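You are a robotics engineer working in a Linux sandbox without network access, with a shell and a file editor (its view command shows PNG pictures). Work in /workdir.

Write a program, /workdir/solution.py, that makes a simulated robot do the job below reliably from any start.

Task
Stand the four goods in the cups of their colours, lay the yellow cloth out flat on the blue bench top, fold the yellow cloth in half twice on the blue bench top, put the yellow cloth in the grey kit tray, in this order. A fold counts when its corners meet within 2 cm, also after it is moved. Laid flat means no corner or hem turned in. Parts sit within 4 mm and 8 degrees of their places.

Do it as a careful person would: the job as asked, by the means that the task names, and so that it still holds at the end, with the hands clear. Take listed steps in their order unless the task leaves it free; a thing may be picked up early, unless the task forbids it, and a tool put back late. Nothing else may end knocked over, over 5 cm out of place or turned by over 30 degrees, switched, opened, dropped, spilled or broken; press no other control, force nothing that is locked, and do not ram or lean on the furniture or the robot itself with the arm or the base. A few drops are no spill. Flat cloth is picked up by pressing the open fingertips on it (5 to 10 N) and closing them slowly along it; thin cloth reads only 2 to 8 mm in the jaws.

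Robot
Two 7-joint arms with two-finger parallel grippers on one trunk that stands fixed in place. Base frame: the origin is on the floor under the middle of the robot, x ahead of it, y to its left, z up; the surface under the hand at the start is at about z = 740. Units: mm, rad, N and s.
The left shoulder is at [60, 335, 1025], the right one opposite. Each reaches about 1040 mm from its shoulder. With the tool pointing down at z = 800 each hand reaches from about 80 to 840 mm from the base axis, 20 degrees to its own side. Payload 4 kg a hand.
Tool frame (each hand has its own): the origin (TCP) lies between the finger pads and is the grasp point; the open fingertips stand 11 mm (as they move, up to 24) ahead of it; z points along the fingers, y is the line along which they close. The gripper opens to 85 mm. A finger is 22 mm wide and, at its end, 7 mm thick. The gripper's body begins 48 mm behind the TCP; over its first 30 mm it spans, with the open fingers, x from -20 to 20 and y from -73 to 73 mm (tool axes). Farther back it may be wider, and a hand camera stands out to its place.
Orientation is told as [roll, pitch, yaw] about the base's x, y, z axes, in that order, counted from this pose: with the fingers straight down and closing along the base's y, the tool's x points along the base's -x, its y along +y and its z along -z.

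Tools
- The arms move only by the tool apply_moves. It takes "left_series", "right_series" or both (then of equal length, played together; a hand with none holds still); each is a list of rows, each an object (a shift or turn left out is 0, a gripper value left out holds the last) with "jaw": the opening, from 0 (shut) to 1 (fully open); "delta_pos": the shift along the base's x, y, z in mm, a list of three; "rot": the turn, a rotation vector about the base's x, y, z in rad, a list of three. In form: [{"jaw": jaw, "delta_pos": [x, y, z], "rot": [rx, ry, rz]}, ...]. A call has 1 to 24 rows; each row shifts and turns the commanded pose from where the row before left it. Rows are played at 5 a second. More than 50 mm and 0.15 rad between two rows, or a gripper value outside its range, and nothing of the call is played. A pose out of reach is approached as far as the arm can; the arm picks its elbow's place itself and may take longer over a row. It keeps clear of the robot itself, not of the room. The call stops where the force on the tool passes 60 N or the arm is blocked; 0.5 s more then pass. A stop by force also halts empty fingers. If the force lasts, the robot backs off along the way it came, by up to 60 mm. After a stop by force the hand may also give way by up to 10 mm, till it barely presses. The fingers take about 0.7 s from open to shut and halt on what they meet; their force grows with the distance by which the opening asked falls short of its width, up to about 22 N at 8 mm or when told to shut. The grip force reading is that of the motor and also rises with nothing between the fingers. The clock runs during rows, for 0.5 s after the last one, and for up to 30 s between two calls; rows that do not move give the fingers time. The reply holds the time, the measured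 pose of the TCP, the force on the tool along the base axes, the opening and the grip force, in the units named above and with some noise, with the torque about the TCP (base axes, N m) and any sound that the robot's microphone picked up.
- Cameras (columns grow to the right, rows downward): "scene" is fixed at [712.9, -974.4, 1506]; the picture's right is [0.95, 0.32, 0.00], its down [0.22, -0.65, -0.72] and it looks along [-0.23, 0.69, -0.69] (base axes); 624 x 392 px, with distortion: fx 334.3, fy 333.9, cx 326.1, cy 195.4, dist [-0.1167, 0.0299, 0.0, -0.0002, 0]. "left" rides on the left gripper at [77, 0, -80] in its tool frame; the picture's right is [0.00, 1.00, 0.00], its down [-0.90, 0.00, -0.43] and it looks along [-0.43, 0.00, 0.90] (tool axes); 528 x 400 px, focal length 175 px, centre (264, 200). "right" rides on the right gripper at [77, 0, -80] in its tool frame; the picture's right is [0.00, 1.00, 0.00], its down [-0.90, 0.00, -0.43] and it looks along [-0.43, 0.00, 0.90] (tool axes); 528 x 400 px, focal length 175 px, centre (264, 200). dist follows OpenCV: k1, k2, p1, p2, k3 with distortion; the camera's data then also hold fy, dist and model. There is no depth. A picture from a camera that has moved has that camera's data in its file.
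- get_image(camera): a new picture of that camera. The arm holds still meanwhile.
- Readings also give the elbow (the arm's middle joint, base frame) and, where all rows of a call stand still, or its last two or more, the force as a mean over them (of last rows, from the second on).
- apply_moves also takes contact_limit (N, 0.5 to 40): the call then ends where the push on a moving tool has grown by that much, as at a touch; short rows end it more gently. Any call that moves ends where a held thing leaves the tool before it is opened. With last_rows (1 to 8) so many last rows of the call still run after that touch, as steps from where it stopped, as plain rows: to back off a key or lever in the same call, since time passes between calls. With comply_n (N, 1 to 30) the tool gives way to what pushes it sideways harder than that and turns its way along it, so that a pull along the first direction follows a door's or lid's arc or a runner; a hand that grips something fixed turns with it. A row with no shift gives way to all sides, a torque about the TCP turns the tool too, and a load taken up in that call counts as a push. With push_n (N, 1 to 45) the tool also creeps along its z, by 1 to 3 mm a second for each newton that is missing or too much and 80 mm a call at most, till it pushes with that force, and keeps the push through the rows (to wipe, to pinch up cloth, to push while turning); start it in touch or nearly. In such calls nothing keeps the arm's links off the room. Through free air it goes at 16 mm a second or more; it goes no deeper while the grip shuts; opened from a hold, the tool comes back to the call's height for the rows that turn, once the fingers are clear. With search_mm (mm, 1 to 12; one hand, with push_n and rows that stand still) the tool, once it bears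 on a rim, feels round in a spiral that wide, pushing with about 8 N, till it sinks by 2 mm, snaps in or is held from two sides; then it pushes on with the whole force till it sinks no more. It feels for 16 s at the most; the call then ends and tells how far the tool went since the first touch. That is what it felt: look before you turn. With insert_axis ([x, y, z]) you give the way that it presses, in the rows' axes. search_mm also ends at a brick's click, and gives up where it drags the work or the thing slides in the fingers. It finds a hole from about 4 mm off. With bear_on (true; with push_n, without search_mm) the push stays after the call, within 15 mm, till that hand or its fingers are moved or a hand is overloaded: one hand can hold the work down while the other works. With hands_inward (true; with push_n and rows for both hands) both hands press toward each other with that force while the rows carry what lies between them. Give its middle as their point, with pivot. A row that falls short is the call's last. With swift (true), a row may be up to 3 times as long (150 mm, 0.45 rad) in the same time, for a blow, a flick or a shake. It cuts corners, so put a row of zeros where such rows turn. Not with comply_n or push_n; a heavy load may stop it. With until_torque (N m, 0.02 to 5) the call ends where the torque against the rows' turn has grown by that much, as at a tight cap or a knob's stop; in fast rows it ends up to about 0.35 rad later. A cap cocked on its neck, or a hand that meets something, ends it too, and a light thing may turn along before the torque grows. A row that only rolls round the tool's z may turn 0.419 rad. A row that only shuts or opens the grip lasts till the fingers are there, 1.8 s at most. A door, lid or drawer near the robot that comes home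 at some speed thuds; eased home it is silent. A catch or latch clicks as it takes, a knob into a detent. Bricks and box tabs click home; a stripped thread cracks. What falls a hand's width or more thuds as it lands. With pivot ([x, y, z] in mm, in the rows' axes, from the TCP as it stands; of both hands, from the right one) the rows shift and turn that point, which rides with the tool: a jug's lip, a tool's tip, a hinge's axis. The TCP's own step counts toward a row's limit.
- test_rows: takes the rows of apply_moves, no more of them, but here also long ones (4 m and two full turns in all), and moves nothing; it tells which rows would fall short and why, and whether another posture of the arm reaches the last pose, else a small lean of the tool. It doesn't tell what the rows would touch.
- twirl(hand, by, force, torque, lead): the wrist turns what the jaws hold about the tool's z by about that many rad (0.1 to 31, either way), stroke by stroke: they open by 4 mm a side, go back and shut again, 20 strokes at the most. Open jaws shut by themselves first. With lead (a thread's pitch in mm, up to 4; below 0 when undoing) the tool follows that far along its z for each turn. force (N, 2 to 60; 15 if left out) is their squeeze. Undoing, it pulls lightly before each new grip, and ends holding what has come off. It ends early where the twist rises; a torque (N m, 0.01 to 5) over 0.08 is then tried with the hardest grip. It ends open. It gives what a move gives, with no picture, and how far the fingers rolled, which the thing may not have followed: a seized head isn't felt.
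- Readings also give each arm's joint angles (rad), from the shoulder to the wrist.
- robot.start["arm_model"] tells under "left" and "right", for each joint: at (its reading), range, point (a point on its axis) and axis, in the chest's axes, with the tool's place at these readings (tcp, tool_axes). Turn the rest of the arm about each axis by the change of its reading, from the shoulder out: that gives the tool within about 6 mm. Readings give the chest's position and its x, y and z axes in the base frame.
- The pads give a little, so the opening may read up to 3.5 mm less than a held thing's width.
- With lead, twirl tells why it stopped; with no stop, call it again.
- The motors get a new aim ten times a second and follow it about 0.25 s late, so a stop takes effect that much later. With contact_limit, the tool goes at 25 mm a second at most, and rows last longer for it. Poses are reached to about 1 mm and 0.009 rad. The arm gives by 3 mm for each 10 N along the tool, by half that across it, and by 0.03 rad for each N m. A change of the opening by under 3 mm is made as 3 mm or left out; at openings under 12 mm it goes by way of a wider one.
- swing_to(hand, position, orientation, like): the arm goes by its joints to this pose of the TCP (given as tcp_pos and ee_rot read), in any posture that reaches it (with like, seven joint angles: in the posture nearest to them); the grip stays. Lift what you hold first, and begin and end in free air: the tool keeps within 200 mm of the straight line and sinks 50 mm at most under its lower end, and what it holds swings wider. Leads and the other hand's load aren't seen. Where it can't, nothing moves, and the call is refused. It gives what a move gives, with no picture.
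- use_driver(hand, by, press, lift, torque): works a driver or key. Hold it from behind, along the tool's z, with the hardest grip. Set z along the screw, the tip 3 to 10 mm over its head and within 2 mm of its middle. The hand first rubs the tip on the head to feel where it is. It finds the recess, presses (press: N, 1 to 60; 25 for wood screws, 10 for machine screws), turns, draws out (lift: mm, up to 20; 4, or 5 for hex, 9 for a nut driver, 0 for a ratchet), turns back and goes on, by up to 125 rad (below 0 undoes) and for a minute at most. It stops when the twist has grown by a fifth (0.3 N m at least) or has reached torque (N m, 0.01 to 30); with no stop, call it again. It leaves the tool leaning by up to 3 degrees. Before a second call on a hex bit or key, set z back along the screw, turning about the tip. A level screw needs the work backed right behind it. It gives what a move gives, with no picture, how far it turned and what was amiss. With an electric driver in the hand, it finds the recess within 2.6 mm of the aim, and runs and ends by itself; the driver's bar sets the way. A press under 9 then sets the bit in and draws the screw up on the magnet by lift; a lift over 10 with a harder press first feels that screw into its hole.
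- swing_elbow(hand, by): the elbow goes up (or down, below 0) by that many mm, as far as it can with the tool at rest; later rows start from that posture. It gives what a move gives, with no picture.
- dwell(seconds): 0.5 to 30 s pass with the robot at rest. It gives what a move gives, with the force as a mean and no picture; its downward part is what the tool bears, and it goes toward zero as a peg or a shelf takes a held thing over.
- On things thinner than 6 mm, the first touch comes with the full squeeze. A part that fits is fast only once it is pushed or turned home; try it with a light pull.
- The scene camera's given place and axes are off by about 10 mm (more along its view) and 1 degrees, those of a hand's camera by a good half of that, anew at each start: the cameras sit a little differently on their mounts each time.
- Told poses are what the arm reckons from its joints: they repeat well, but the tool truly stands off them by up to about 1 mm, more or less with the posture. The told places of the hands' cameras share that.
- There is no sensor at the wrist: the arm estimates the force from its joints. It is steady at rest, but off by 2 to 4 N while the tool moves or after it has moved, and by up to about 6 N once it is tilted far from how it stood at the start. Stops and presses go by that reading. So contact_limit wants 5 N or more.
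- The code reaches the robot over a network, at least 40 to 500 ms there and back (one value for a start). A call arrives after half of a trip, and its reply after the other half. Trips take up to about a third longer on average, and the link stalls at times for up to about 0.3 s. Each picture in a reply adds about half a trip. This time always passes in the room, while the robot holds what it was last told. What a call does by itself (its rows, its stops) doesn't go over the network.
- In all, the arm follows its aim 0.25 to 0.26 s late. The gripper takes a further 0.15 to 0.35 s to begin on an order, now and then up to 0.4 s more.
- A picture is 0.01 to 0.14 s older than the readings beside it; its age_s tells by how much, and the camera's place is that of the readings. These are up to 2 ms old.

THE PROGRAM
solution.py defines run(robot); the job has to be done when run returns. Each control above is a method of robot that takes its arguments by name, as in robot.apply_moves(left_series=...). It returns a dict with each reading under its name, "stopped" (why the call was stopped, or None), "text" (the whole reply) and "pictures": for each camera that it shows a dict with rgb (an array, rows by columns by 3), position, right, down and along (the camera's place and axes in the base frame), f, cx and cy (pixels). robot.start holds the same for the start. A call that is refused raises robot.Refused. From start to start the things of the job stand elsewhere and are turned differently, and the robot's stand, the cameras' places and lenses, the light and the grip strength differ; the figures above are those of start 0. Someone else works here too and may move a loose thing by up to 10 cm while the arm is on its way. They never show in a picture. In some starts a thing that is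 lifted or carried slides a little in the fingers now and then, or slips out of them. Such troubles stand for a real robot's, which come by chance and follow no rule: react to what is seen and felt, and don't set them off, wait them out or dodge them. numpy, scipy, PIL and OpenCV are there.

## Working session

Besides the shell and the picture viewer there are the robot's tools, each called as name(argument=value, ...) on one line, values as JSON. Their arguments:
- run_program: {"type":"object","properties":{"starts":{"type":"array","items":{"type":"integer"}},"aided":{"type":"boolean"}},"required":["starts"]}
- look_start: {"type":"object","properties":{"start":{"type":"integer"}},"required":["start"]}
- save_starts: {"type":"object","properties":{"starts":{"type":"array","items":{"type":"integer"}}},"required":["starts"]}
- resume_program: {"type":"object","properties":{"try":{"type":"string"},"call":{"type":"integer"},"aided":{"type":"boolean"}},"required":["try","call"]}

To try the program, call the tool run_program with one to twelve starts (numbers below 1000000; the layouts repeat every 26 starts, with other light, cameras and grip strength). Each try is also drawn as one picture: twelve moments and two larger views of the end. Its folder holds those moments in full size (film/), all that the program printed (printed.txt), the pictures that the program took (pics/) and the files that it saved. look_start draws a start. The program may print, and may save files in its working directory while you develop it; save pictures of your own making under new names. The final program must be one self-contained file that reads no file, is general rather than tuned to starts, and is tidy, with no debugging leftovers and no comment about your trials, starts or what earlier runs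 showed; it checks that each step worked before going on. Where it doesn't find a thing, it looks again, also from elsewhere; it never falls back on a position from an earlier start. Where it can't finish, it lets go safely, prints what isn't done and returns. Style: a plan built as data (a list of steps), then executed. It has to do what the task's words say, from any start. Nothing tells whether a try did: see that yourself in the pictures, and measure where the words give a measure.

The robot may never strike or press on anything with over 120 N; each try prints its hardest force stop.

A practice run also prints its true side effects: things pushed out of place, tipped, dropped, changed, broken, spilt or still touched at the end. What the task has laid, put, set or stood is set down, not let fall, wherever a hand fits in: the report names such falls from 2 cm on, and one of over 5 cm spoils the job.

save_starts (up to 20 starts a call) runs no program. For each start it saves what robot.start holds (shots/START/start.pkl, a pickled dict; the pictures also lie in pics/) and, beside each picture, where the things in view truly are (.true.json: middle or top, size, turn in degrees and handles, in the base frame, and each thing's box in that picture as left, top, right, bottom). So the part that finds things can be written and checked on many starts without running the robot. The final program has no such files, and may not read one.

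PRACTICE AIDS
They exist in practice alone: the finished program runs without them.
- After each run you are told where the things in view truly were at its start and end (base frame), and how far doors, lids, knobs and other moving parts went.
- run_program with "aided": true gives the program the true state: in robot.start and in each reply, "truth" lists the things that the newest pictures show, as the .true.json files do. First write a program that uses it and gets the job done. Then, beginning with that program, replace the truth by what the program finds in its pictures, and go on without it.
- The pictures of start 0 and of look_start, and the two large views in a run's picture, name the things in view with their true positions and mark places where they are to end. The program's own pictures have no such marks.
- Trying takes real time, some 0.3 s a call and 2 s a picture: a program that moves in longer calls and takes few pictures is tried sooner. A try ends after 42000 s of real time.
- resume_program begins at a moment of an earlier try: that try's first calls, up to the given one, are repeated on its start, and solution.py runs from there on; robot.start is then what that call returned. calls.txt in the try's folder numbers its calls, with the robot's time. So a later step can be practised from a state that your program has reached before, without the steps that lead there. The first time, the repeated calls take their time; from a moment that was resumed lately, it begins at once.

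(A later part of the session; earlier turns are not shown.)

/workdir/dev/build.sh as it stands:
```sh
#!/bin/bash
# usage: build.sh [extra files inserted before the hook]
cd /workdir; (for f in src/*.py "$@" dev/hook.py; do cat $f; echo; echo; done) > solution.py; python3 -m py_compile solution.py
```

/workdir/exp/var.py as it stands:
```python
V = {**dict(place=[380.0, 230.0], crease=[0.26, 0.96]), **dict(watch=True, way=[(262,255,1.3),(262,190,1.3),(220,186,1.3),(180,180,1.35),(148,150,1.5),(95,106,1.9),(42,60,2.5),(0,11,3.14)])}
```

```bash
cd /workdir && grep -hE "^(## )?(slide|gap|searched|The |plan|examined|aside)" runs/099_start153/dbg.txt | cut -c1-200 | head -40; head -c 600 runs/099_start153/dbg.txt; echo; grep -h "slide " runs/09[5-9]_*/dbg.txt | cut -c1-80 | awk '{print}' | head -70
```

```text
## The keyboard brush needs another try: it slid in the fingers.
## The swab tube needs another try: stopped in row 4 (right hand): the held thing left the tool; the commanded pose is now the measured one.
## The swab tube needs another try: stopped in row 6 (right hand): the arm was blocked (hand on something outside); the commanded pose is now the measured one.
## The swab tube needs another try: stopped in row 4 (right hand): the arm was blocked (hand on something outside); the commanded pose is now the measured one.
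## The swab tube needs another try: stopped in row 18 (right hand): the arm was blocked (hand on something outside); the commanded pose is now the measured one.
## The swab tube needs another try: stopped in row 2 (right hand): the arm was blocked (hand on something outside); the commanded pose is now the measured one.
## The swab tube needs another try: stopped in row 18 (right hand): the arm was blocked (hand on something outside); the commanded pose is now the measured one.
## The swab tube needs another try: stopped in row 4 (right hand): the arm was blocked (hand on something outside); the commanded pose is now the measured one.
## The swab tube needs another try: stopped in row 13 (right hand): the arm was blocked (hand on something outside); the commanded pose is now the measured one.
## The swab tube needs another try: stopped in row 14 (right hand): the force on the tool passed its limit at 60 N (the readings are from after the stop); the commanded pose is now the measured one.
## The swab tube needs another try: stopped in row 13 (right hand): the arm was blocked (hand on something outside); the commanded pose is now the measured one.
## The swab tube needs another try: stopped in row 13 (right hand): the arm was blocked (hand on something outside); the commanded pose is now the measured one.
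## The swab tube needs another try: stopped in row 13 (right hand): the arm was blocked (hand on something outside); the commanded pose is now the measured one.
## The swab tube needs another try: stopped in row 2 (right hand): the arm was blocked (hand on something outside); the commanded pose is now the measured one.
## The swab tube needs another try: stopped in row 13 (right hand): the arm was blocked (hand on something outside); the commanded pose is now the measured one.
1 t2.0 mv6  l[449, 323, 1015] w85.1 F[-2, 0, 3] e350 r[478, -278, 1000] w85.1 F[1, 0, 0] e-398 
2 get_image {'camera': 'left'}
3 get_image {'camera': 'right'}
4 t3.3 mv1  l[449, 322, 975] w85.1 F[-1, 1, 2] e353 r[486, -284, 960] w85.1 F[-2, 0, 2] e-410 
5 t5.2 swing_elbow {'hand': 'right', 'by': 200.0} r[486, -285, 960] w85.1 F[-1, 0, 0] e-345  right hand out of reach, approached as far as the arm can: row 1
6 t6.4 mv3  l[449, 322, 894] w85.1 F[-1, 1, 2] e358 r[502, -299, 880] w85.1 F[0, 0, 0] e-352 
7 get_image {'camera': 'left'}
8 get_image {'camera': 'right'}
9 t9.7 mv11  l[450, 322, 895] w
    slide 0.00 -6.00 0.06 0.05 24.00
    slide 0.00 0.00 1.02 1.02 20.80
    slide 0.00 0.00 0.07 0.07 39.20
    slide 0.00 0.00 0.19 0.19 39.20
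    slide 0.00 0.00 0.16 0.16 39.20
    slide 0.00 0.00 0.09 0.09 39.60
    slide 0.00 0.00 0.09 0.09 39.60
    slide 0.00 0.00 0.10 0.10 39.60
    slide 0.00 0.00 0.06 0.06 39.60
    slide 0.00 0.00 0.15 0.15 39.60
    slide 0.00 0.00 0.23 0.23 39.60
    slide 0.00 0.00 0.11 0.11 39.20
    slide 0.00 0.00 0.09 0.09 39.20
    slide 0.00 0.00 0.10 0.10 39.20
    slide 0.00 0.00 0.10 0.10 39.20
    slide 0.00 0.00 0.13 0.13 39.20
    slide 0.00 0.00 0.21 0.21 39.20
    slide 0.00 0.00 0.19 0.19 39.20
    slide 2.00 0.00 0.06 0.03 31.20
    slide 2.00 0.00 0.06 0.05 33.20
    slide 0.00 -6.00 0.22 0.08 32.00
    slide 0.00 -6.00 0.17 0.08 32.80
    slide 0.00 6.00 0.14 0.09 31.60
    slide 0.00 -6.00 0.09 0.08 32.80
    slide 0.00 -6.00 0.11 0.07 32.80
    slide 0.00 -6.00 0.10 0.07 32.00
    slide 0.00 0.00 1.00 1.00 19.20
    slide 0.00 0.00 1.00 1.00 19.20
    slide 0.00 -6.00 0.07 0.06 32.50
    slide 0.00 -6.00 0.09 0.07 32.80
    slide 42.00 0.00 0.69 0.09 19.60
    slide 0.00 0.00 0.07 0.07 40.50
    slide 0.00 0.00 0.09 0.09 40.50
    slide 0.00 0.00 0.19 0.19 40.50
    slide 0.00 0.00 0.06 0.06 23.90
    slide 0.00 -6.00 0.07 0.06 23.90
    slide 0.00 0.00 0.09 0.09 32.00
    slide 0.00 0.00 0.07 0.07 39.60
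    slide 0.00 0.00 0.07 0.07 39.60
    slide 0.00 0.00 0.07 0.07 39.60
    slide 0.00 0.00 0.19 0.19 39.60
    slide 0.00 0.00 0.24 0.24 39.60
    slide 0.00 0.00 0.08 0.08 39.00
    slide 0.00 0.00 0.12 0.12 39.00
    slide 0.00 0.00 0.07 0.07 39.20
    slide 0.00 0.00 0.09 0.09 39.20
    slide 0.00 0.00 0.08 0.08 39.60
    slide 0.00 0.00 0.07 0.07 39.60
    slide 0.00 0.00 0.07 0.07 39.60
    slide 0.00 0.00 0.16 0.16 39.60
    slide 0.00 0.00 0.23 0.23 39.60
    slide 0.00 0.00 0.07 0.07 39.60
    slide 0.00 0.00 0.17 0.17 39.60
    slide 0.00 0.00 0.06 0.06 40.70
    slide 0.00 0.00 0.19 0.19 40.70
    slide 0.00 0.00 0.07 0.07 40.70
    slide 0.00 -6.00 0.10 0.05 23.90
    slide 4.00 0.00 0.09 0.02 23.10
    slide 6.00 0.00 0.10 0.02 23.10
    slide 6.00 0.00 0.12 0.04 23.10
    slide 4.00 0.00 0.07 0.03 23.10
    slide 2.00 0.00 0.07 0.05 23.10
    slide 44.00 0.00 0.35 0.07 27.70
    slide 0.00 0.00 0.08 0.08 39.60
    slide 0.00 0.00 0.08 0.08 39.60
    slide 0.00 0.00 0.09 0.09 39.60
    slide 0.00 0.00 0.13 0.13 39.60
    slide 0.00 0.00 0.24 0.24 39.60
    slide 28.00 0.00 0.66 0.05 28.40
    slide 0.00 0.00 0.11 0.11 40.30
```

```bash
cd /workdir && for r in 097 098 099; do for d in runs/${r}_*; do echo -n "$(basename $d): "; grep -E "^## (folded|stowed|Could|Done: lay|goods failed)" $d/dbg.txt | sed -E 's/\[\[.*\]\] \[.*\] open/open/; s/## //; s/call [0-9]+ //; s/Done: lay the cloth out flat./FLAT/; s/open ([0-9.]+) top ([0-9]+)[.0-9]* err/\1 \2/; s/Could not [a-z ]*: /X:/' | cut -c1-45 | tr '\n' '|'; echo; done; done; cat dev/t_c.py | head -50; cat dev/vk.sh dev/mkstate.py
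```

```text
097_start130: FLAT|folded 0.51 756 323/323|X:stopped in row 16 (left hand): the held thi|X:the folds are uneven.|
097_start131: FLAT|folded 0.51 753 317/317|X:the fingers missed the crease.|folded 0.27 763 30/30|X:the folds are uneven.|FLAT|folded 0.49 755 316/316|folded 0.27 759 18/12|stowed 0.27 767 20/14|
097_start132: FLAT|folded 0.50 759 315/315|folded 0.26 762 20/17|stowed 0.20 781 34/30|X:the folds are uneven.|
097_start133: FLAT|folded 0.50 758 319/319|folded 0.27 767 31/31|stowed 0.24 780 41/41|X:the folds are uneven.|
097_start134: FLAT|folded 0.50 756 316/316|folded 0.28 760 54/54|X:the folds are uneven.|
097_start135: FLAT|folded 0.50 754 319/319|folded 0.28 760 42/42|X:the folds are uneven.|FLAT|folded 0.50 754 321/321|folded 0.27 761 18/18|stowed 0.27 764 27/26|
097_start136: FLAT|folded 0.50 754 317/317|X:the fingers missed the crease.|X:the fingers missed the crease.|X:the folds are uneven.|FLAT|folded 0.54 755 321/320|X:the fingers missed the corner.|X:the folds are uneven.|
097_start137: goods failed not in its cup: spray bottle, ai|
097_start138: FLAT|folded 0.51 753 323/323|folded 0.27 761 29/29|stowed 0.25 774 37/37|X:the folds are uneven.|
097_start139: FLAT|folded 0.50 757 315/315|folded 0.27 760 16/16|stowed 0.22 772 20/19|X:the folds are uneven.|FLAT|folded 0.50 753 321/321|folded 0.27 768 36/36|X:the folds are uneven.|
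097_start141: FLAT|folded 0.50 751 315/315|folded 0.25 764 15/10|stowed 0.27 765 17/17|
097_start142: FLAT|folded 0.50 755 316/316|folded 0.25 759 15/11|stowed 0.24 782 29/29|X:the cloth is not all in the tray.|FLAT|folded 0.49 755 312/312|
098_start118: 
098_start123: FLAT|folded 0.50 751 316/316|folded 0.25 763 14/10|stowed 0.23 775 9/9|
098_start124: FLAT|folded 0.51 754 318/318|folded 0.26 768 15/14|stowed 0.26 768 16/15|
098_start126: FLAT|folded 0.51 749 320/320|folded 0.23 775 16/8|stowed 0.23 780 22/21|X:the cloth is not all in the tray.|
098_start131: FLAT|folded 0.51 752 317/317|folded 0.26 760 15/12|stowed 0.24 781 8/8|
098_start133: FLAT|
098_start136: FLAT|folded 0.51 753 318/318|folded 0.26 763 49/45|stowed 0.27 763 55/53|
098_start138: FLAT|folded 0.51 751 318/318|folded 0.26 764 12/8|stowed 0.23 779 22/22|
098_start139: FLAT|folded 0.51 756 318/318|folded 0.27 771 16/15|
098_start140: 
098_start141: FLAT|folded 0.51 754 316/316|folded 0.26 765 17/13|stowed 0.26 762 29/28|
098_start142: FLAT|folded 0.51 751 318/318|folded 0.26 760 19/16|stowed 0.26 767 20/13|
099_start143: FLAT|folded 0.51 753 315/315|folded 0.25 762 23/20|stowed 0.25 772 14/10|
099_start144: FLAT|folded 0.49 752 316/316|folded 0.26 762 33/25|
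099_start145: FLAT|folded 0.50 757 319/319|folded 0.26 762 15/15|stowed 0.26 783 26/20|
099_start146: FLAT|folded 0.50 758 317/317|folded 0.26 765 22/21|stowed 0.25 785 33/32|
099_start147: FLAT|folded 0.49 754 313/313|folded 0.26 768 15/15|stowed 0.24 769 16/16|
099_start148: FLAT|folded 0.50 755 312/312|folded 0.25 764 21/19|
099_start149: 
099_start150: FLAT|folded 0.50 752 316/316|folded 0.26 765 32/22|stowed 0.26 771 31/25|
099_start151: FLAT|folded 0.51 760 318/318|folded 0.26 762 21/20|stowed 0.27 768 36/35|
099_start152: FLAT|folded 0.51 750 322/322|folded 0.26 761 14/13|stowed 0.24 789 17/16|X:the cloth is not all in the tray.|FLAT|folded 0.50 758 316/316|folded 0.26 763 29/29|
099_start153: goods failed not in its cup: swab tube|FLAT|folded 0.51 750 316/316|folded 0.26 758 11/7|stowed 0.24 790 25/18|
099_start166: FLAT|folded 0.51 750 317/317|folded 0.25 762 14/12|stowed 0.25 785 17/16|
# corner offsets (relative to their mean, layer order bottom..top after fold 2, in the sheet's frame at each stage)
import sys,glob,pickle,re,numpy as np
np.set_printoptions(precision=0,suppress=True,linewidth=200)
for d in sorted(glob.glob('/workdir/runs/%s_*'%sys.argv[1])):
    if sys.argv[2:] and d.split('start')[1] not in sys.argv[2:]: continue
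    L=pickle.load(open(d+'/log.pkl','rb'))
    def tr(i):
        for e in L[i::-1]:
            for t in e[1].get('truth') or []:
                if 'own_corners' in t: return t
    order=None; first=True
    for line in open(d+'/dbg.txt'):
        m=re.match(r'## (?:res )?(folded|turned|stowed|under|fed|taken|pinched|down|out|up) call (\d+)',line)
        if not m: continue
        t=tr(min(int(m[2]),len(L)-1)); c=np.array(t['own_corners']); D=np.linalg.norm(c[:,None]-c,axis=2).max()
        if D>150: order=None; continue
        if order is None: order=np.argsort(c[:,2]); print(d[-12:])
        c=c[order]; o=c[:,:2].mean(0); u=o-t['centre'][:2]; a=np.arctan2(u[1],u[0])
        A=np.array([[np.cos(a+s),np.sin(a+s)] for s in (np.pi/4,-np.pi/4)])
        r=np.c_[(c[:,:2]-o)@A.T,c[:,2]-740]
        print('  %-7s %3d  %2d  '%(m[1],int(m[2]),D),'  '.join('%3d %3d %3d'%tuple(np.round(x)) for x in r))
#!/bin/bash
cd /workdir; echo "V = {**dict(place=[380.0, 230.0], crease=[0.26, 0.96]), **dict($1)}" > exp/var.py; dev/build.sh exp/dbg.py exp/state.py exp/var.py ${2:-exp/k1.py}
# usage: mkstate.py RUN... -> exp/state.py (job state for resume_program; chosen by matching the wrist camera's lens)
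import sys; sys.path.insert(0,'/workdir/dev'); from lib import *
S=[]
for run in sys.argv[1:]:
    L,cams,V,b,t=loadc(run)
    v=[v for v in V if v.hand=='right'][-1] if any(v.hand=='right' for v in V) else None
    tr=[thing(v.truth,'kit tray') for v in V if thing(v.truth,'kit tray')]
    if tr: t=Tray(tr[-1]['centre'][0],tr[-1]['centre'][1],np.radians(tr[-1]['yaw']+90))
    S.append(dict(run=run,cams={h:{k:np.asarray(x).tolist() for k,x in vars(c).items()} for h,c in cams.items()},bench=list(map(float,b)),tray=list(map(float,t))))
open('/workdir/exp/state.py','w').write(f'_STATES = {S!r}\n'+'''
def _resume(self, robot):
    self.robot, self.arms, self.views = robot, Arms(robot), []
    if 'left_tcp_pos' not in robot.start: self.arms.call('dwell', seconds=0.5)
    def gap(s):
        return sum(norm(Camera(pics[h], self.arms.pos(h)).mount - s['cams'][h]['mount']) for h in pics)
    pics = {h: robot.get_image(camera=h)['pictures'][h] for h in HANDS} if len(_STATES) > 1 else {}
    s = min(_STATES, key=gap); note('state of', s['run'], [round(gap(s), 2) for s in _STATES])
    self.cameras = {}
    for h in HANDS:
        self.cameras[h] = Camera.__new__(Camera); vars(self.cameras[h]).update({k: np.array(x, np.float32 if k == 'gain' else float) for k, x in s['cams'][h].items()})
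    self.bench, self.tray = Bench(*s['bench']), Tray(*s['tray'])
    self.goods, self.seated, self.lost, self.heap = {}, set(GOODS), set(), np.zeros((0, 3))
    set_tray(self, self.tray)
    for k, x in globals().get('_EXTRA', {}).items(): setattr(self, k, x)
Job.__init__ = _resume
''')
```

```bash
cd /workdir; cat src/72_cloth_hands.py
```

```text
# ---------------------------------------------------------------- handling the cloth

# The fingers close across the yaw, from the opening, while the hand shifts by the level vector draw.
# The hand leans away from the other one by the splay.
Grip = namedtuple("Grip", "xy yaw opening draw splay", defaults=(np.zeros(2), 0.0))
# A place on the hands' way: the middle between them, their height, the heading from the right hand to the left one,
# and how many mm a row they go there.
Stop = namedtuple("Stop", "middle height heading step", defaults=(25,))


class Lay(namedtuple("Lay", "stops direction over_edge")):
    """The way on which hanging cloth is laid down, the direction in which it is pulled at the end,
    and whether it is drawn over the bench's edge."""

    @property
    def end(self):
        return self.stops[-1].middle

    @property
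    def heading(self):
        return self.stops[-1].heading


STAND_FRONT = 160.0    # the robot's own stand reaches this far ahead
PUSH = 7.0             # newtons with which the fingertips press on the cloth

PARKED = {"left": Pose(np.array([470.0, 360.0, 950.0]), tool(np.pi), JAW_MAX),
          "right": Pose(np.array([460.0, -450.0, 950.0]), tool(-2.6), JAW_MAX)}
RETREATS = {"left": [(0, 0, 0), (-170, 10, 50), (130, 10, 200)], "right": [(0, 0, 0), (-100, -260, 30)]}


def reaching(hand, tip, yaw, jaw=0.0, splay=np.zeros(2), level=False, closest=279.0):
    """The pose with the fingertips at tip, leant from or toward the shoulder as far as the arm requires;
    if level, only in the way that keeps both fingertips at one height."""
    outward = unit((tip - SHOULDER[hand])[:2]) if posture(hand, tip, FINGERS_DOWN).span > 450 else along(np.pi)
    if level:
        outward = along(yaw) * np.copysign(1.0, along(yaw) @ outward)
    poses = []
    for lean in np.arange(0.0, 0.6 if level else 1.2, 0.04):
        rot = tool(yaw, 0.0, splay + lean * outward)
        pose = Pose(tip - rot[:, 2] * fingertip(jaw), rot, jaw)
        arm = posture(hand, pose.pos, rot)
        slack = min(714 - arm.span, arm.span - closest, 200 * (1.88 - arm.bend), 200 * (arm.bend - 0.33))
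        if slack > 0:
            return pose
        poses.append((slack - 20 * lean, pose))
    return max(poses, key=lambda option: option[0])[1]


def slant(pose):
    return float(np.arccos(np.clip(-pose.rot[2, 2], -1, 1)))


def overhead(xy, distance):
    """A pose from which the left hand's camera sees what lies round xy, clear of its own fingers."""
    outward = xy - SHOULDER["left"][:2]
    xy = xy + max(380 - norm(outward), 0) * unit(outward)
    for lean in np.arange(0.0, 0.7, 0.05):
        rot = tool(np.pi, 0.0, lean * unit(outward))
        pose = Pose(at(xy, BENCH_Z) - rot @ np.array([77 - 0.1 * distance, 0, distance - 80]), rot, JAW_MAX)
        if ease("left", pose.pos, rot) > 0:
            break
    return pose


def look_at_cloth(job, label="seen"):
    """Find the whole outline of the cloth, first where it is expected and then along the bench."""
    job.unwind()
    bench, xy, outline = job.bench, job.cloth_place, None
    places = [np.array([(bench.near + bench.far) / 2 - 60, bench.left - y]) for y in (300, 550, 750)]
    for distance in (420, 460, 500, 500, 500, 500):
        xy = np.clip(xy, [300, -200], [720, bench.left - 200])
        job.shift(with_parked({"left": overhead(xy, distance)}))
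        outline, whole = trace_cloth(job.look("left"))
        if whole or not outline and not places:
            break
        xy = outline.middle if outline else places.pop(0)
    if not outline:
        raise Trouble("the cloth was not found")
    job.cloth, job.cloth_place = outline, outline.middle
    debug_tell(job, label, job.cloth)


def cloth_room(job, points):
    """How far points lie inside the part of the bench where the hands can work on the cloth."""
    cups = np.array([job.tray.cup(colour) for colour in CUPS])
    to_cups = np.linalg.norm(points[..., None, :] - cups, axis=-1).min(-1)
    return np.min([(job.bench.margins(points) - [20, 60, 12, 130]).min(-1), job.tray.distance(points) - 40, to_cups - 95], 0)


def clearance(job, poses):
    """How far the hands in these poses stay from the tray, the goods and the walls, less a margin."""
    points = job.obstacles()
    return min(min(hand_gap(pose, points[np.linalg.norm(points - pose.pos, axis=1) < 220]), job.wall_gap(pose) - 10) - 8
               for pose in poses)


def plan_landings(job, angles, span, width, length, travels, signs=(1, -1), wish=None):
    """Lays with these headings that have room on the bench, those that are easiest to reach first. They pull the
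    cloth along while lowering it, at first so gently that the bench draws its lower edge back. The function wish
    adds costs for the places where they might end."""
    bench = job.bench
    ends = np.stack(np.meshgrid(np.arange(max(bench.near, 255), bench.far, 10.0), np.arange(-200, 420, 10.0)), -1).reshape(-1, 2)
    border = np.array([(a, b) for a in np.linspace(0, 1, 6) for b in np.linspace(-0.5, 0.5, 5) if a in (0, 1) or abs(b) == 0.5])
    options = []
    for angle, sign, travel in itertools.product(angles, signs, travels):
        line, direction = along(angle), sign * across(along(angle))
        # The cloth's lower edge first touches the bench some way after the start.
        swept = ends[:, None] + (15 - border[:, :1] * (0.9 * travel + 15)) * direction + border[:, 1:] * width * line
        cost = 4 * np.maximum(-cloth_room(job, swept).min(1), 0) + 0.6 * (max(travels) - travel) + 100 * abs(angle - angles[0])
        for hand, (back, most) in itertools.product(HANDS, ((0, 690), (0.8 * travel, 760), (travel, 820))):
            tips = ends - back * direction + SIDE[hand] * span / 2 * line
            distance = np.linalg.norm(tips - SHOULDER[hand][:2], axis=1)
            cost += (0.5 * np.maximum(distance - most, 0) + 0.03 * distance) * (1 if span else 0.3)
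            cost += 0.5 * np.maximum(400 - distance, 0) + 2 * np.maximum(260 - tips[:, 0], 0)
            cost += 4 * np.maximum(138 - bench.margins(tips)[:, 1], 0)
        if wish:
            cost += wish(ends, direction)
        knee = 0.7 * length
        bend = min(1.15 * knee, 0.62 * travel)
        way = [(travel, length + 15, 40), (bend, knee, 25), ((bend + 25) / 2, knee / 2 + 14, 25), (25, 25, 25), (0, 11, 15)]
        stops = [Stop(ends[cost.argmin()] - back * direction, height, angle, step) for back, height, step in way]
        options.append((cost.min(), Lay(stops, direction, False)))
    return [lay for _, lay in sorted(options, key=lambda option: option[0])]


def plan_drags(job, width, length, margins):
    """Lays that lower the cloth in front of the bench and draw it up over the edge, which keeps it taut all the way,
    until it lies a margin inside."""
    near, lays = job.bench.near, []
    drop = near - min(50.0, (near - STAND_FRONT) / 2)
    swept = np.array([(x, y) for x in np.linspace(near + 20, near + length + 30, 10) for y in (-width / 2, width / 2)])
    lanes = [y for y in np.arange(0.0, 400, 10) if cloth_room(job, swept + [0, y]).min() > -10]
    for y, margin in itertools.product(lanes[:7:6], margins):
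        end = near + length + margin
        way = [(drop, length + 15, 40), (drop, length - 50, 25), (near - 5, 30, 30), (end - 15, 16, 20), (end, 11, 20)]
        lays.append(Lay([Stop(np.array([x, y]), height, np.pi / 2, step) for x, height, step in way], along(0.0), True))
    return lays


class Hold:
    """Grips for one hand or both, and the poses in which the hands carry the cloth by them."""

    def __init__(self, grips):
        self.grips, self.slack = grips, 0.0
        tips = {hand: grip.xy + grip.draw for hand, grip in grips.items()}
        line = tips["left"] - tips["right"] if len(grips) == 2 else np.zeros(2)
        self.middle, self.span = np.mean(list(tips.values()), 0), norm(line)
        self.heading = np.pi / 2 + wrap(heading(line) - np.pi / 2)

    def poses(self, stop, wider=0.0):
        reach = (self.span + self.slack + wider) / 2 * along(stop.heading)
        return {hand: reaching(hand, at(stop.middle + SIDE[hand] * reach, BENCH_Z + stop.height),
                               grip.yaw + stop.heading - self.heading, 0.0,
                               -SIDE[hand] * grip.splay * along(stop.heading), level=stop.height < 28)
                for hand, grip in self.grips.items()}

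    def leg(self, stop, wider=0.0):
        return {**self.poses(stop, wider), "step": stop.step}

    def open_poses(self, height):
        return {hand: reaching(hand, at(grip.xy, BENCH_Z + height), grip.yaw, grip.opening,
                               -SIDE[hand] * grip.splay * along(self.heading), level=True)
                for hand, grip in self.grips.items()}

    def comfort(self, job, lay):
        """How well the arms can take these grips and make the lay with them; below 0 they cannot."""
        first, taken = lay.stops[0], self.open_poses(5)
        aloft = [self.poses(Stop((self.middle + first.middle) / 2, 150, (self.heading + first.heading) / 2)),
                 self.poses(first._replace(height=200))]
        low = [self.poses(stop) for stop in lay.stops if stop.height <= 30]
        comforts = [ease(hand, pose.pos, pose.rot) for poses in [taken] + low for hand, pose in poses.items()]
        comforts += [3 * clearance(job, poses.values()) for poses in (taken, aloft[1], low[0], low[-1])]
        comforts += [roll_room(hand, [poses[hand] for poses in [taken] + aloft + low]) for hand in self.grips]
        if len(self.grips) == 2:
            others = [hovering(taken), self.poses(Stop(self.middle, 60, self.heading))]
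            comforts += [2 * arm_gap(poses) for poses in [taken, low[0], low[-1]] + aloft + others]
        return min(comforts) + 0.02 * np.minimum(comforts, 150).mean()


def best_hold(job, grips, lays_for):
    """Share two grips out to the hands, or give one to the left, and turn each hand the way that suits it best.
    Returns the hold, the first of its lays that the arms can make, and their comfort."""
    options = []
    for order in itertools.permutations(grips):
        hold = Hold(dict(zip(HANDS, order)))
        if abs(hold.heading - np.pi / 2) > 1.9:
            continue
        flipped = [Hold({hand: grip._replace(yaw=grip.yaw + flip) for hand, grip, flip in zip(HANDS, order, flips)})
                  for flips in itertools.product((0, np.pi), repeat=len(grips))]
        for lay in lays_for(hold)[:8]:
            options.append(max(((each, lay, each.comfort(job, lay)) for each in flipped), key=lambda option: option[2]))
            if options[-1][2] > 0:
                break
    return max(options, key=lambda option: (option[2] > 0 and option[1].over_edge, option[2]))


def holding(job):
    return [hand for hand in HANDS if 0.7 < job.arms.opening(hand) < 18]


def hovering(poses):
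    """The poses raised over the goods, with the hands a little farther apart."""
    return {hand: pose._replace(pos=pose.pos + [0, 30 * SIDE[hand] * (len(poses) - 1), 145]) for hand, pose in poses.items()}


def with_parked(poses, *later):
    """These poses, and for a hand that has none a place out of the other's way, also at its later poses."""
    def gap(parked):
        return min(70.0, *(arm_gap({**parked, **each}) for low in (poses, *later) for each in (low, hovering(low))))

    places = [{hand: PARKED[hand]._replace(pos=PARKED[hand].pos + retreat)}
              for hand in HANDS if hand not in poses for retreat in RETREATS[hand]]
    return {**max(places, key=gap, default={}), **poses}


def lower_hands(job, poses):
    job.go({hand: pose._replace(pos=pose.pos + 40 * UP) for hand, pose in poses.items()},
           {**{hand: pose._replace(pos=pose.pos + 11 * np.sin(slant(pose)) * UP) for hand, pose in poses.items()}, "step": 15})


def approach(job, poses, *later):
    """Bring the hands from above to just over these poses, and park a hand that has none."""
    job.shift({**with_parked(poses, *later), **hovering(poses)})
    lower_hands(job, poses)


def pinch(job, hold, push=PUSH):
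    approach(job, hold.open_poses(5 + (TRAY_FLOOR_Z - BENCH_Z) * (job.tray.distance(hold.middle) < 0)))
    return gather(job, hold.grips, push)


def push_reading(job, hands, push):
    """What the hands, which touch nothing now, will read when they press with at least this force."""
    return push + float(np.clip(max(job.arms.force(hand)[2] for hand in hands), 0, 3))


def gather(job, grips, push):
    """Press the open fingertips on the cloth and close them along it. Returns whether all grips took;
    if not, the hands let go."""
    arms, push = job.arms, push_reading(job, grips, push)
    rows = int(np.ceil(max(grip.opening for grip in grips.values()) / 13))
    if arms.move(*({hand: Pose(arms.pos(hand) + share * at(grip.draw, 0.0), None, (1 - share) * grip.opening)
                    for hand, grip in grips.items()} for share in np.minimum(np.arange(rows + 3) / rows, 1)), push_n=push):
        arms.move({**{hand: Pose(jaw=0.0) for hand in grips}, "rows": 4}, push_n=push)
    debug("pinched", [arms.opening(hand) for hand in grips], [round(arms.tip(hand)[2]) for hand in grips])
    if set(holding(job)) >= set(grips):
        return True
    open_hands(job, {hand: -at(grip.draw, 0.0)[:2] for hand, grip in grips.items()}, 50.0)
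    return False


def hang_and_lay(job, hold, lay):
    """Lift the cloth until it hangs free, and lay it down."""
    first = lay.stops[0]
    legs = [hold.leg(Stop(hold.middle, 27, hold.heading), -hold.slack)]
    for share in np.linspace(0, 1, 5)[1:]:
        stop = Stop(hold.middle + share ** 2 * (first.middle - hold.middle), 50 + (first.height - 50) * min(1.5 * share, 1),
                    hold.heading + share * (first.heading - hold.heading), first.step)
        legs.append(hold.leg(stop, (share - 1) * hold.slack))
    job.overhang = lay.over_edge
    for part in (legs + [{"rows": 4}], map(hold.leg, lay.stops[1:])):
        job.go(*part)
        if set(holding(job)) != set(hold.grips):
            raise Trouble("the cloth slipped out of the fingers")
    job.overhang = False


def open_hands(job, shifts, opening):
    """Open the fingers while the hands shift by their level vectors, and lift them off."""
    here = {hand: job.arms.pos(hand) for hand in shifts}
    legs = [{hand: Pose(here[hand] + share * at(shift, 0.0), None, share * opening) for hand, shift in shifts.items()}
            for share in (1 / 3, 2 / 3, 1, 1)]
    job.go(*legs)
    job.draw_back({**{hand: Pose(here[hand] + at(1.3 * shift, 70.0)) for hand, shift in shifts.items()}, "step": 24})


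def free_hands(job):
    """Set down whatever cloth the hands still hold, where the bench is clear, and open them."""
    hands = holding(job)
    empty = [hand for hand in HANDS if hand not in hands]
    if empty:
        job.arms.move({hand: Pose(jaw=45.0) for hand in empty}, {}, {hand: job.rise(hand)[hand] for hand in empty})
    if hands:
        job.arms.move({"left": Pose(), **{hand: PARKED[hand] for hand in empty}})
        hold = Hold({hand: Grip(job.arms.tip(hand)[:2], yaw_of(job.arms.rot(hand)), 0.0, splay=0.15) for hand in hands})
        height = max(job.arms.tip(hands[0])[2] - BENCH_Z, 250.0 * job.overhang)
        if height > 70:
            lay = plan_landings(job, [np.pi / 2], 200, 300, height, [300], [1])[0]
            job.arms.move(*(hold.leg(stop._replace(heading=hold.heading)) for stop in [Stop(hold.middle, height, 0.0)] + lay.stops))
        open_hands(job, {hand: np.zeros(2) for hand in hands}, 45.0)
    job.overhang = False
    job.unwind()
```

```bash
cd /workdir && cat src/70_cloth_seen.py; python3 dev/t_c.py 099 147 152 | head -40; grep -h "res pinched" runs/099_*/dbg.txt | sed -E 's/.*jaws/jaws/; s/tip.*//' | tr '\n' ' '
```

```text
# ---------------------------------------------------------------- the cloth's outline

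CLOTH = 315.0    # side of the square cloth
SPACING = 2.0    # between the points of an outline


def cross(a, b):
    return a[..., 0] * b[..., 1] - a[..., 1] * b[..., 0]


class Outline:
    """The cloth's silhouette on a level surface, as evenly spaced points that run anticlockwise."""

    def __init__(self, points):
        points = gaussian_filter1d(points, 0.8, axis=0, mode="wrap")
        area = cross(points, np.roll(points, -1, 0)).sum() / 2
        loop = np.r_[points, points[:1]][::int(np.sign(area))]
        run = np.r_[0, np.cumsum(np.linalg.norm(np.diff(loop, axis=0), axis=1))]
        self.points = np.stack([np.interp(np.arange(0, run[-1], SPACING), run, loop[:, k]) for k in (0, 1)], 1)
        self.area = abs(float(area))
        moments = cv2.moments(self.points.astype(np.float32))
        self.middle = np.array([moments["m10"], moments["m01"]]) / moments["m00"]

    @property
    def spread(self):
        """The share of the cloth's full area that it covers."""
        return self.area / CLOTH ** 2

    def angles(self, arm):
        """The inner angle at every point, between the points that far before and after it."""
        steps = int(arm / SPACING)
        before, after = (np.roll(self.points, shift, 0) - self.points for shift in (steps, -steps))
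        return np.arctan2(cross(after, before), (after * before).sum(1)) % (2 * np.pi)

    @cached_property
    def corners(self):
        """Indices of the points where the outline bends sharply outward."""
        angles = (self.angles(10.0) + self.angles(24.0) + self.angles(44.0)) / 3
        return np.flatnonzero((angles == minimum_filter1d(angles, 17, mode="wrap")) & (angles < 2.5))

    def between(self, first, last):
        """The points from one index on to another."""
        return self.points[(first + np.arange((last - first) % len(self.points) + 1)) % len(self.points)]

    def depth(self, xy):
        """How far a point lies inside the outline."""
        return cv2.pointPolygonTest(self.points.astype(np.float32), tuple(map(float, xy)), True)

    @cached_property
    def frame(self):
        """The four corners, anticlockwise, of the quadrilateral whose sides fit the outline best."""
        corners = cv2.boxPoints(cv2.minAreaRect(self.points.astype(np.float32))).astype(float)
        corners = corners[::int(np.sign(cross(corners[1] - corners[0], corners[2] - corners[1])))]
        for _ in range(3):
            sides = np.roll(corners, -1, 0) - corners
            offsets = self.points[:, None] - corners
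            nearest = np.abs(cross(sides, offsets) / np.linalg.norm(sides, axis=1)).argmin(1)
            shares = (offsets * sides).sum(2) / (sides ** 2).sum(1)
            lines = []
            for k in range(4):
                points = self.points[(nearest == k) & (np.abs(shares[:, k] - 0.5) < 0.42)]
                points = points if len(points) > 5 else corners[[k, (k + 1) % 4]]
                lines.append(cv2.fitLine(points.astype(np.float32), cv2.DIST_L1, 0, 0.01, 0.01).reshape(2, 2))
            if any(abs(cross(lines[k - 1][0], lines[k][0])) < 0.5 for k in range(4)):
                break
            corners = np.array([p + u * cross(q - p, v) / cross(u, v)
                                for (u, p), (v, q) in zip(lines[-1:] + lines, lines)], float)
        return corners

    @cached_property
    def tips(self):
        """The frame's corners, moved to where they just enclose the outline close by."""
        tips = []
        for k, corner in enumerate(self.frame):
            normals = np.array([across(unit(self.frame[k - 1] - corner)), across(unit(corner - self.frame[(k + 1) % 4]))])
            close = self.points[np.linalg.norm(self.points - corner, axis=1) < self.corner_gaps[k] + 20]
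            tips.append(np.linalg.solve(normals, (close @ normals.T).max(0)))
        return np.array(tips)

    @property
    def sides(self):
        return np.linalg.norm(np.roll(self.frame, -1, 0) - self.frame, axis=1)

    @property
    def corner_gaps(self):
        """How far the outline stays from each corner of its frame."""
        return np.linalg.norm(self.points[:, None] - self.frame, axis=2).min(0)

    def corner_toward(self, way):
        """The index of the frame's corner that lies farthest in a direction."""
        return int(np.argmax(self.frame @ way))

    def side_toward(self, way):
        """The index of the frame's side, and of its first corner, that faces a direction."""
        return int(np.argmax(cross(way, np.roll(self.frame, -1, 0) - self.frame)))

    def side_point(self, k, share=0.5):
        """The place on the outline at a share of the way along the frame's side k, and the inward direction there."""
        a, b, c, d = np.roll(self.frame, -k, 0)
        point = a + share * (b - a)
        inward = unit(d + share * (c - d) - point)
        offsets = self.points - point
        close = (np.abs(cross(offsets, inward)) < 30) & (offsets @ inward < 60)
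        return point + inward * (np.median(offsets[close] @ inward) if close.any() else 0.0), inward

    @property
    def raggedness(self):
        """The greatest distance from the outline to its frame."""
        frame = self.frame.astype(np.float32)
        return max(abs(cv2.pointPolygonTest(frame, tuple(point), True)) for point in self.points)


def trace_cloth(view, level=BENCH_Z + 2):
    """The outline of the largest yellow patch in a picture (or None), and whether all of it shows."""
    count, labels, stats, _ = cv2.connectedComponentsWithStats(cv2.morphologyEx(view.mask("yellow"), cv2.MORPH_CLOSE, disc(1)))
    if count < 2 or stats[1:, cv2.CC_STAT_AREA].max() < 300:
        return None, False
    patch = (labels == 1 + stats[1:, cv2.CC_STAT_AREA].argmax()).astype(np.uint8)
    pixels, normals = view.outline(patch)
    if len(pixels) < 30:
        return None, False
    beyond = pixels + 4 * normals
    fingers = (sample(view.hsv[..., 1], beyond) < 0.2) & (beyond[:, 1] > 0.55 * view.size[1])
    whole = view.inside(cv2.findNonZero(patch)[:, 0], 5).all() and fingers.sum() < 4
    return Outline(view.on_level(pixels, level)), bool(whole)


def bluntness(view, outline, k):
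    """How far the cloth's border in a close picture stays from where the edges at the outline's corner k would meet."""
    corner = outline.frame[k]
    points = view.on_level(view.outline(view.mask("yellow"))[0], BENCH_Z + 2)
    points = points[np.linalg.norm(points - corner, axis=1) < 90]
    lines = []
    for j in (1, -1):
        edge = unit(outline.frame[(k + j) % 4] - corner)
        near = points[(np.abs((points - corner) @ edge - 36) < 20) & (np.abs(cross(edge, points - corner)) < 14)]
        if len(near) < 10:
            return max(outline.corner_gaps[k], 12.0)
        lines.append((np.median(cross(edge, near - corner)), edge))
    offsets, edges = zip(*lines)
    meeting = corner + np.linalg.solve([across(edge) for edge in edges], offsets)
    outward = -unit(edges[0] + edges[1])
    return float(((meeting - points) @ outward).min())
099_start147
  down    383  30     8   0   5    8   4   6   -7  -4  28   -9  -1  30
  out     387  15     5  -3   5    6   0   7   -2   0   8   -8   3   5
  up      391  15     5  -3   5    6   0   7   -2   0   8   -8   3   5
  folded  396  15     5  -3   5    6   0   7   -2   0   8   -8   3   5
  turned  405  15     5  -3   5    5   0   7   -2   0   8   -8   3   4
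  turned  412  14     5  -3   0    6   0   2   -2   0   8   -8   3   3
  under   421  13     3  -3   6    5   0   9   -1   0   8   -7   3   3
  fed     428  15     4  -5   1    6   1   3   -2   1   2   -8   3  -2
  taken   430  14    -4   1  10    0   3  14    4  -3  21    0  -1  17
  pinched 434  14    -4   1  10    0   3  14    4  -3  21    0  -1  17
  down    446  15     2  -6  35    2  -3  39   -3   7  43   -2   2  39
  out     450  16     2  -9  15    3  -1  14   -4   6  12   -2   4  15
  up      452  16     2  -9  15    3  -1  14   -4   6  12   -2   4  15
  stowed  456  16     2  -9  15    3  -1  14   -4   6  12   -2   4  15
099_start152
  down    240  29    -2   2   1    3   3   2    7  -3  24   -8  -1  29
  out     244  14    -2  -1   1    4  -1   1    5  -1  11   -7   3   9
  up      246  14    -2  -1   1    4  -1   1    5  -1  11   -7   3   9
  folded  253  14    -2  -1   1    4  -1   1    5  -1  11   -7   3   9
  turned  261  13    -1  -2   1    4  -2   2    4   0  12   -7   3   6
  turned  268  17    -1  -2  -4    4  -1  -3    4   1  12   -7   3   6
  under   281  16    -2  -2   2    4  -2   7    4   0  17   -6   3   8
  fed     288  18    -2  -3  -6    4  -2  -2    4   2  11   -6   4   1
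  taken   290  13    -4  -2  10    2  -2  16    5   2  19   -4   1  11
  pinched 294  13    -4  -2  10    2  -2  16    6   2  19   -4   1  11
  down    304  11     0  -3  35   -1   2  41    1   4  43    0  -2  33
  out     308  16    -3  -7  20   -2   3  20    3   8  14    2  -3  10
  up      310  16    -3  -7  20   -2   3  20    3   8  14    2  -3  10
  stowed  315  16    -3  -7  20   -2   3  20    3   8  14    2  -3  10
099_start152
  down    454  36     2   6   1    3   4  12   14  -8  18  -19  -2  29
  out     458  29     4   2   1    5   1   6   10  -6   4  -18   3   5
  up      462  29     4   2   1    5   1   6   10  -6   4  -18   3   5
  folded  467  29     4   2   1    5   1   6   10  -6   4  -18   3   5
  turned  475  28     4   2   1    5   1   5    9  -6   4  -18   3   5
  turned  483  27     3  -1 -10    5   2   4    9  -4   3  -17   3   3
  under   494  27     1  -5  -2    6   3  12   10  -2  12  -17   4   6
jaws 2.30 2.30  jaws 4.90 4.30  jaws 2.50 2.50  jaws 2.40 2.80  jaws 4.80 2.40  jaws 2.80 2.40  jaws 4.80 2.80  jaws 2.50 2.50  jaws 4.80 4.50  jaws 2.70 4.20  jaws 2.70 2.70  jaws 4.30 4.70  jaws 2.30 2.80  jaws 3.90 4.80  jaws 2.60 3.50  jaws 4.50 5.10  jaws 3.20 2.60  jaws 2.30 2.30  jaws 4.00 3.60  jaws 2.30 2.30  jaws 4.40 3.90  
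```

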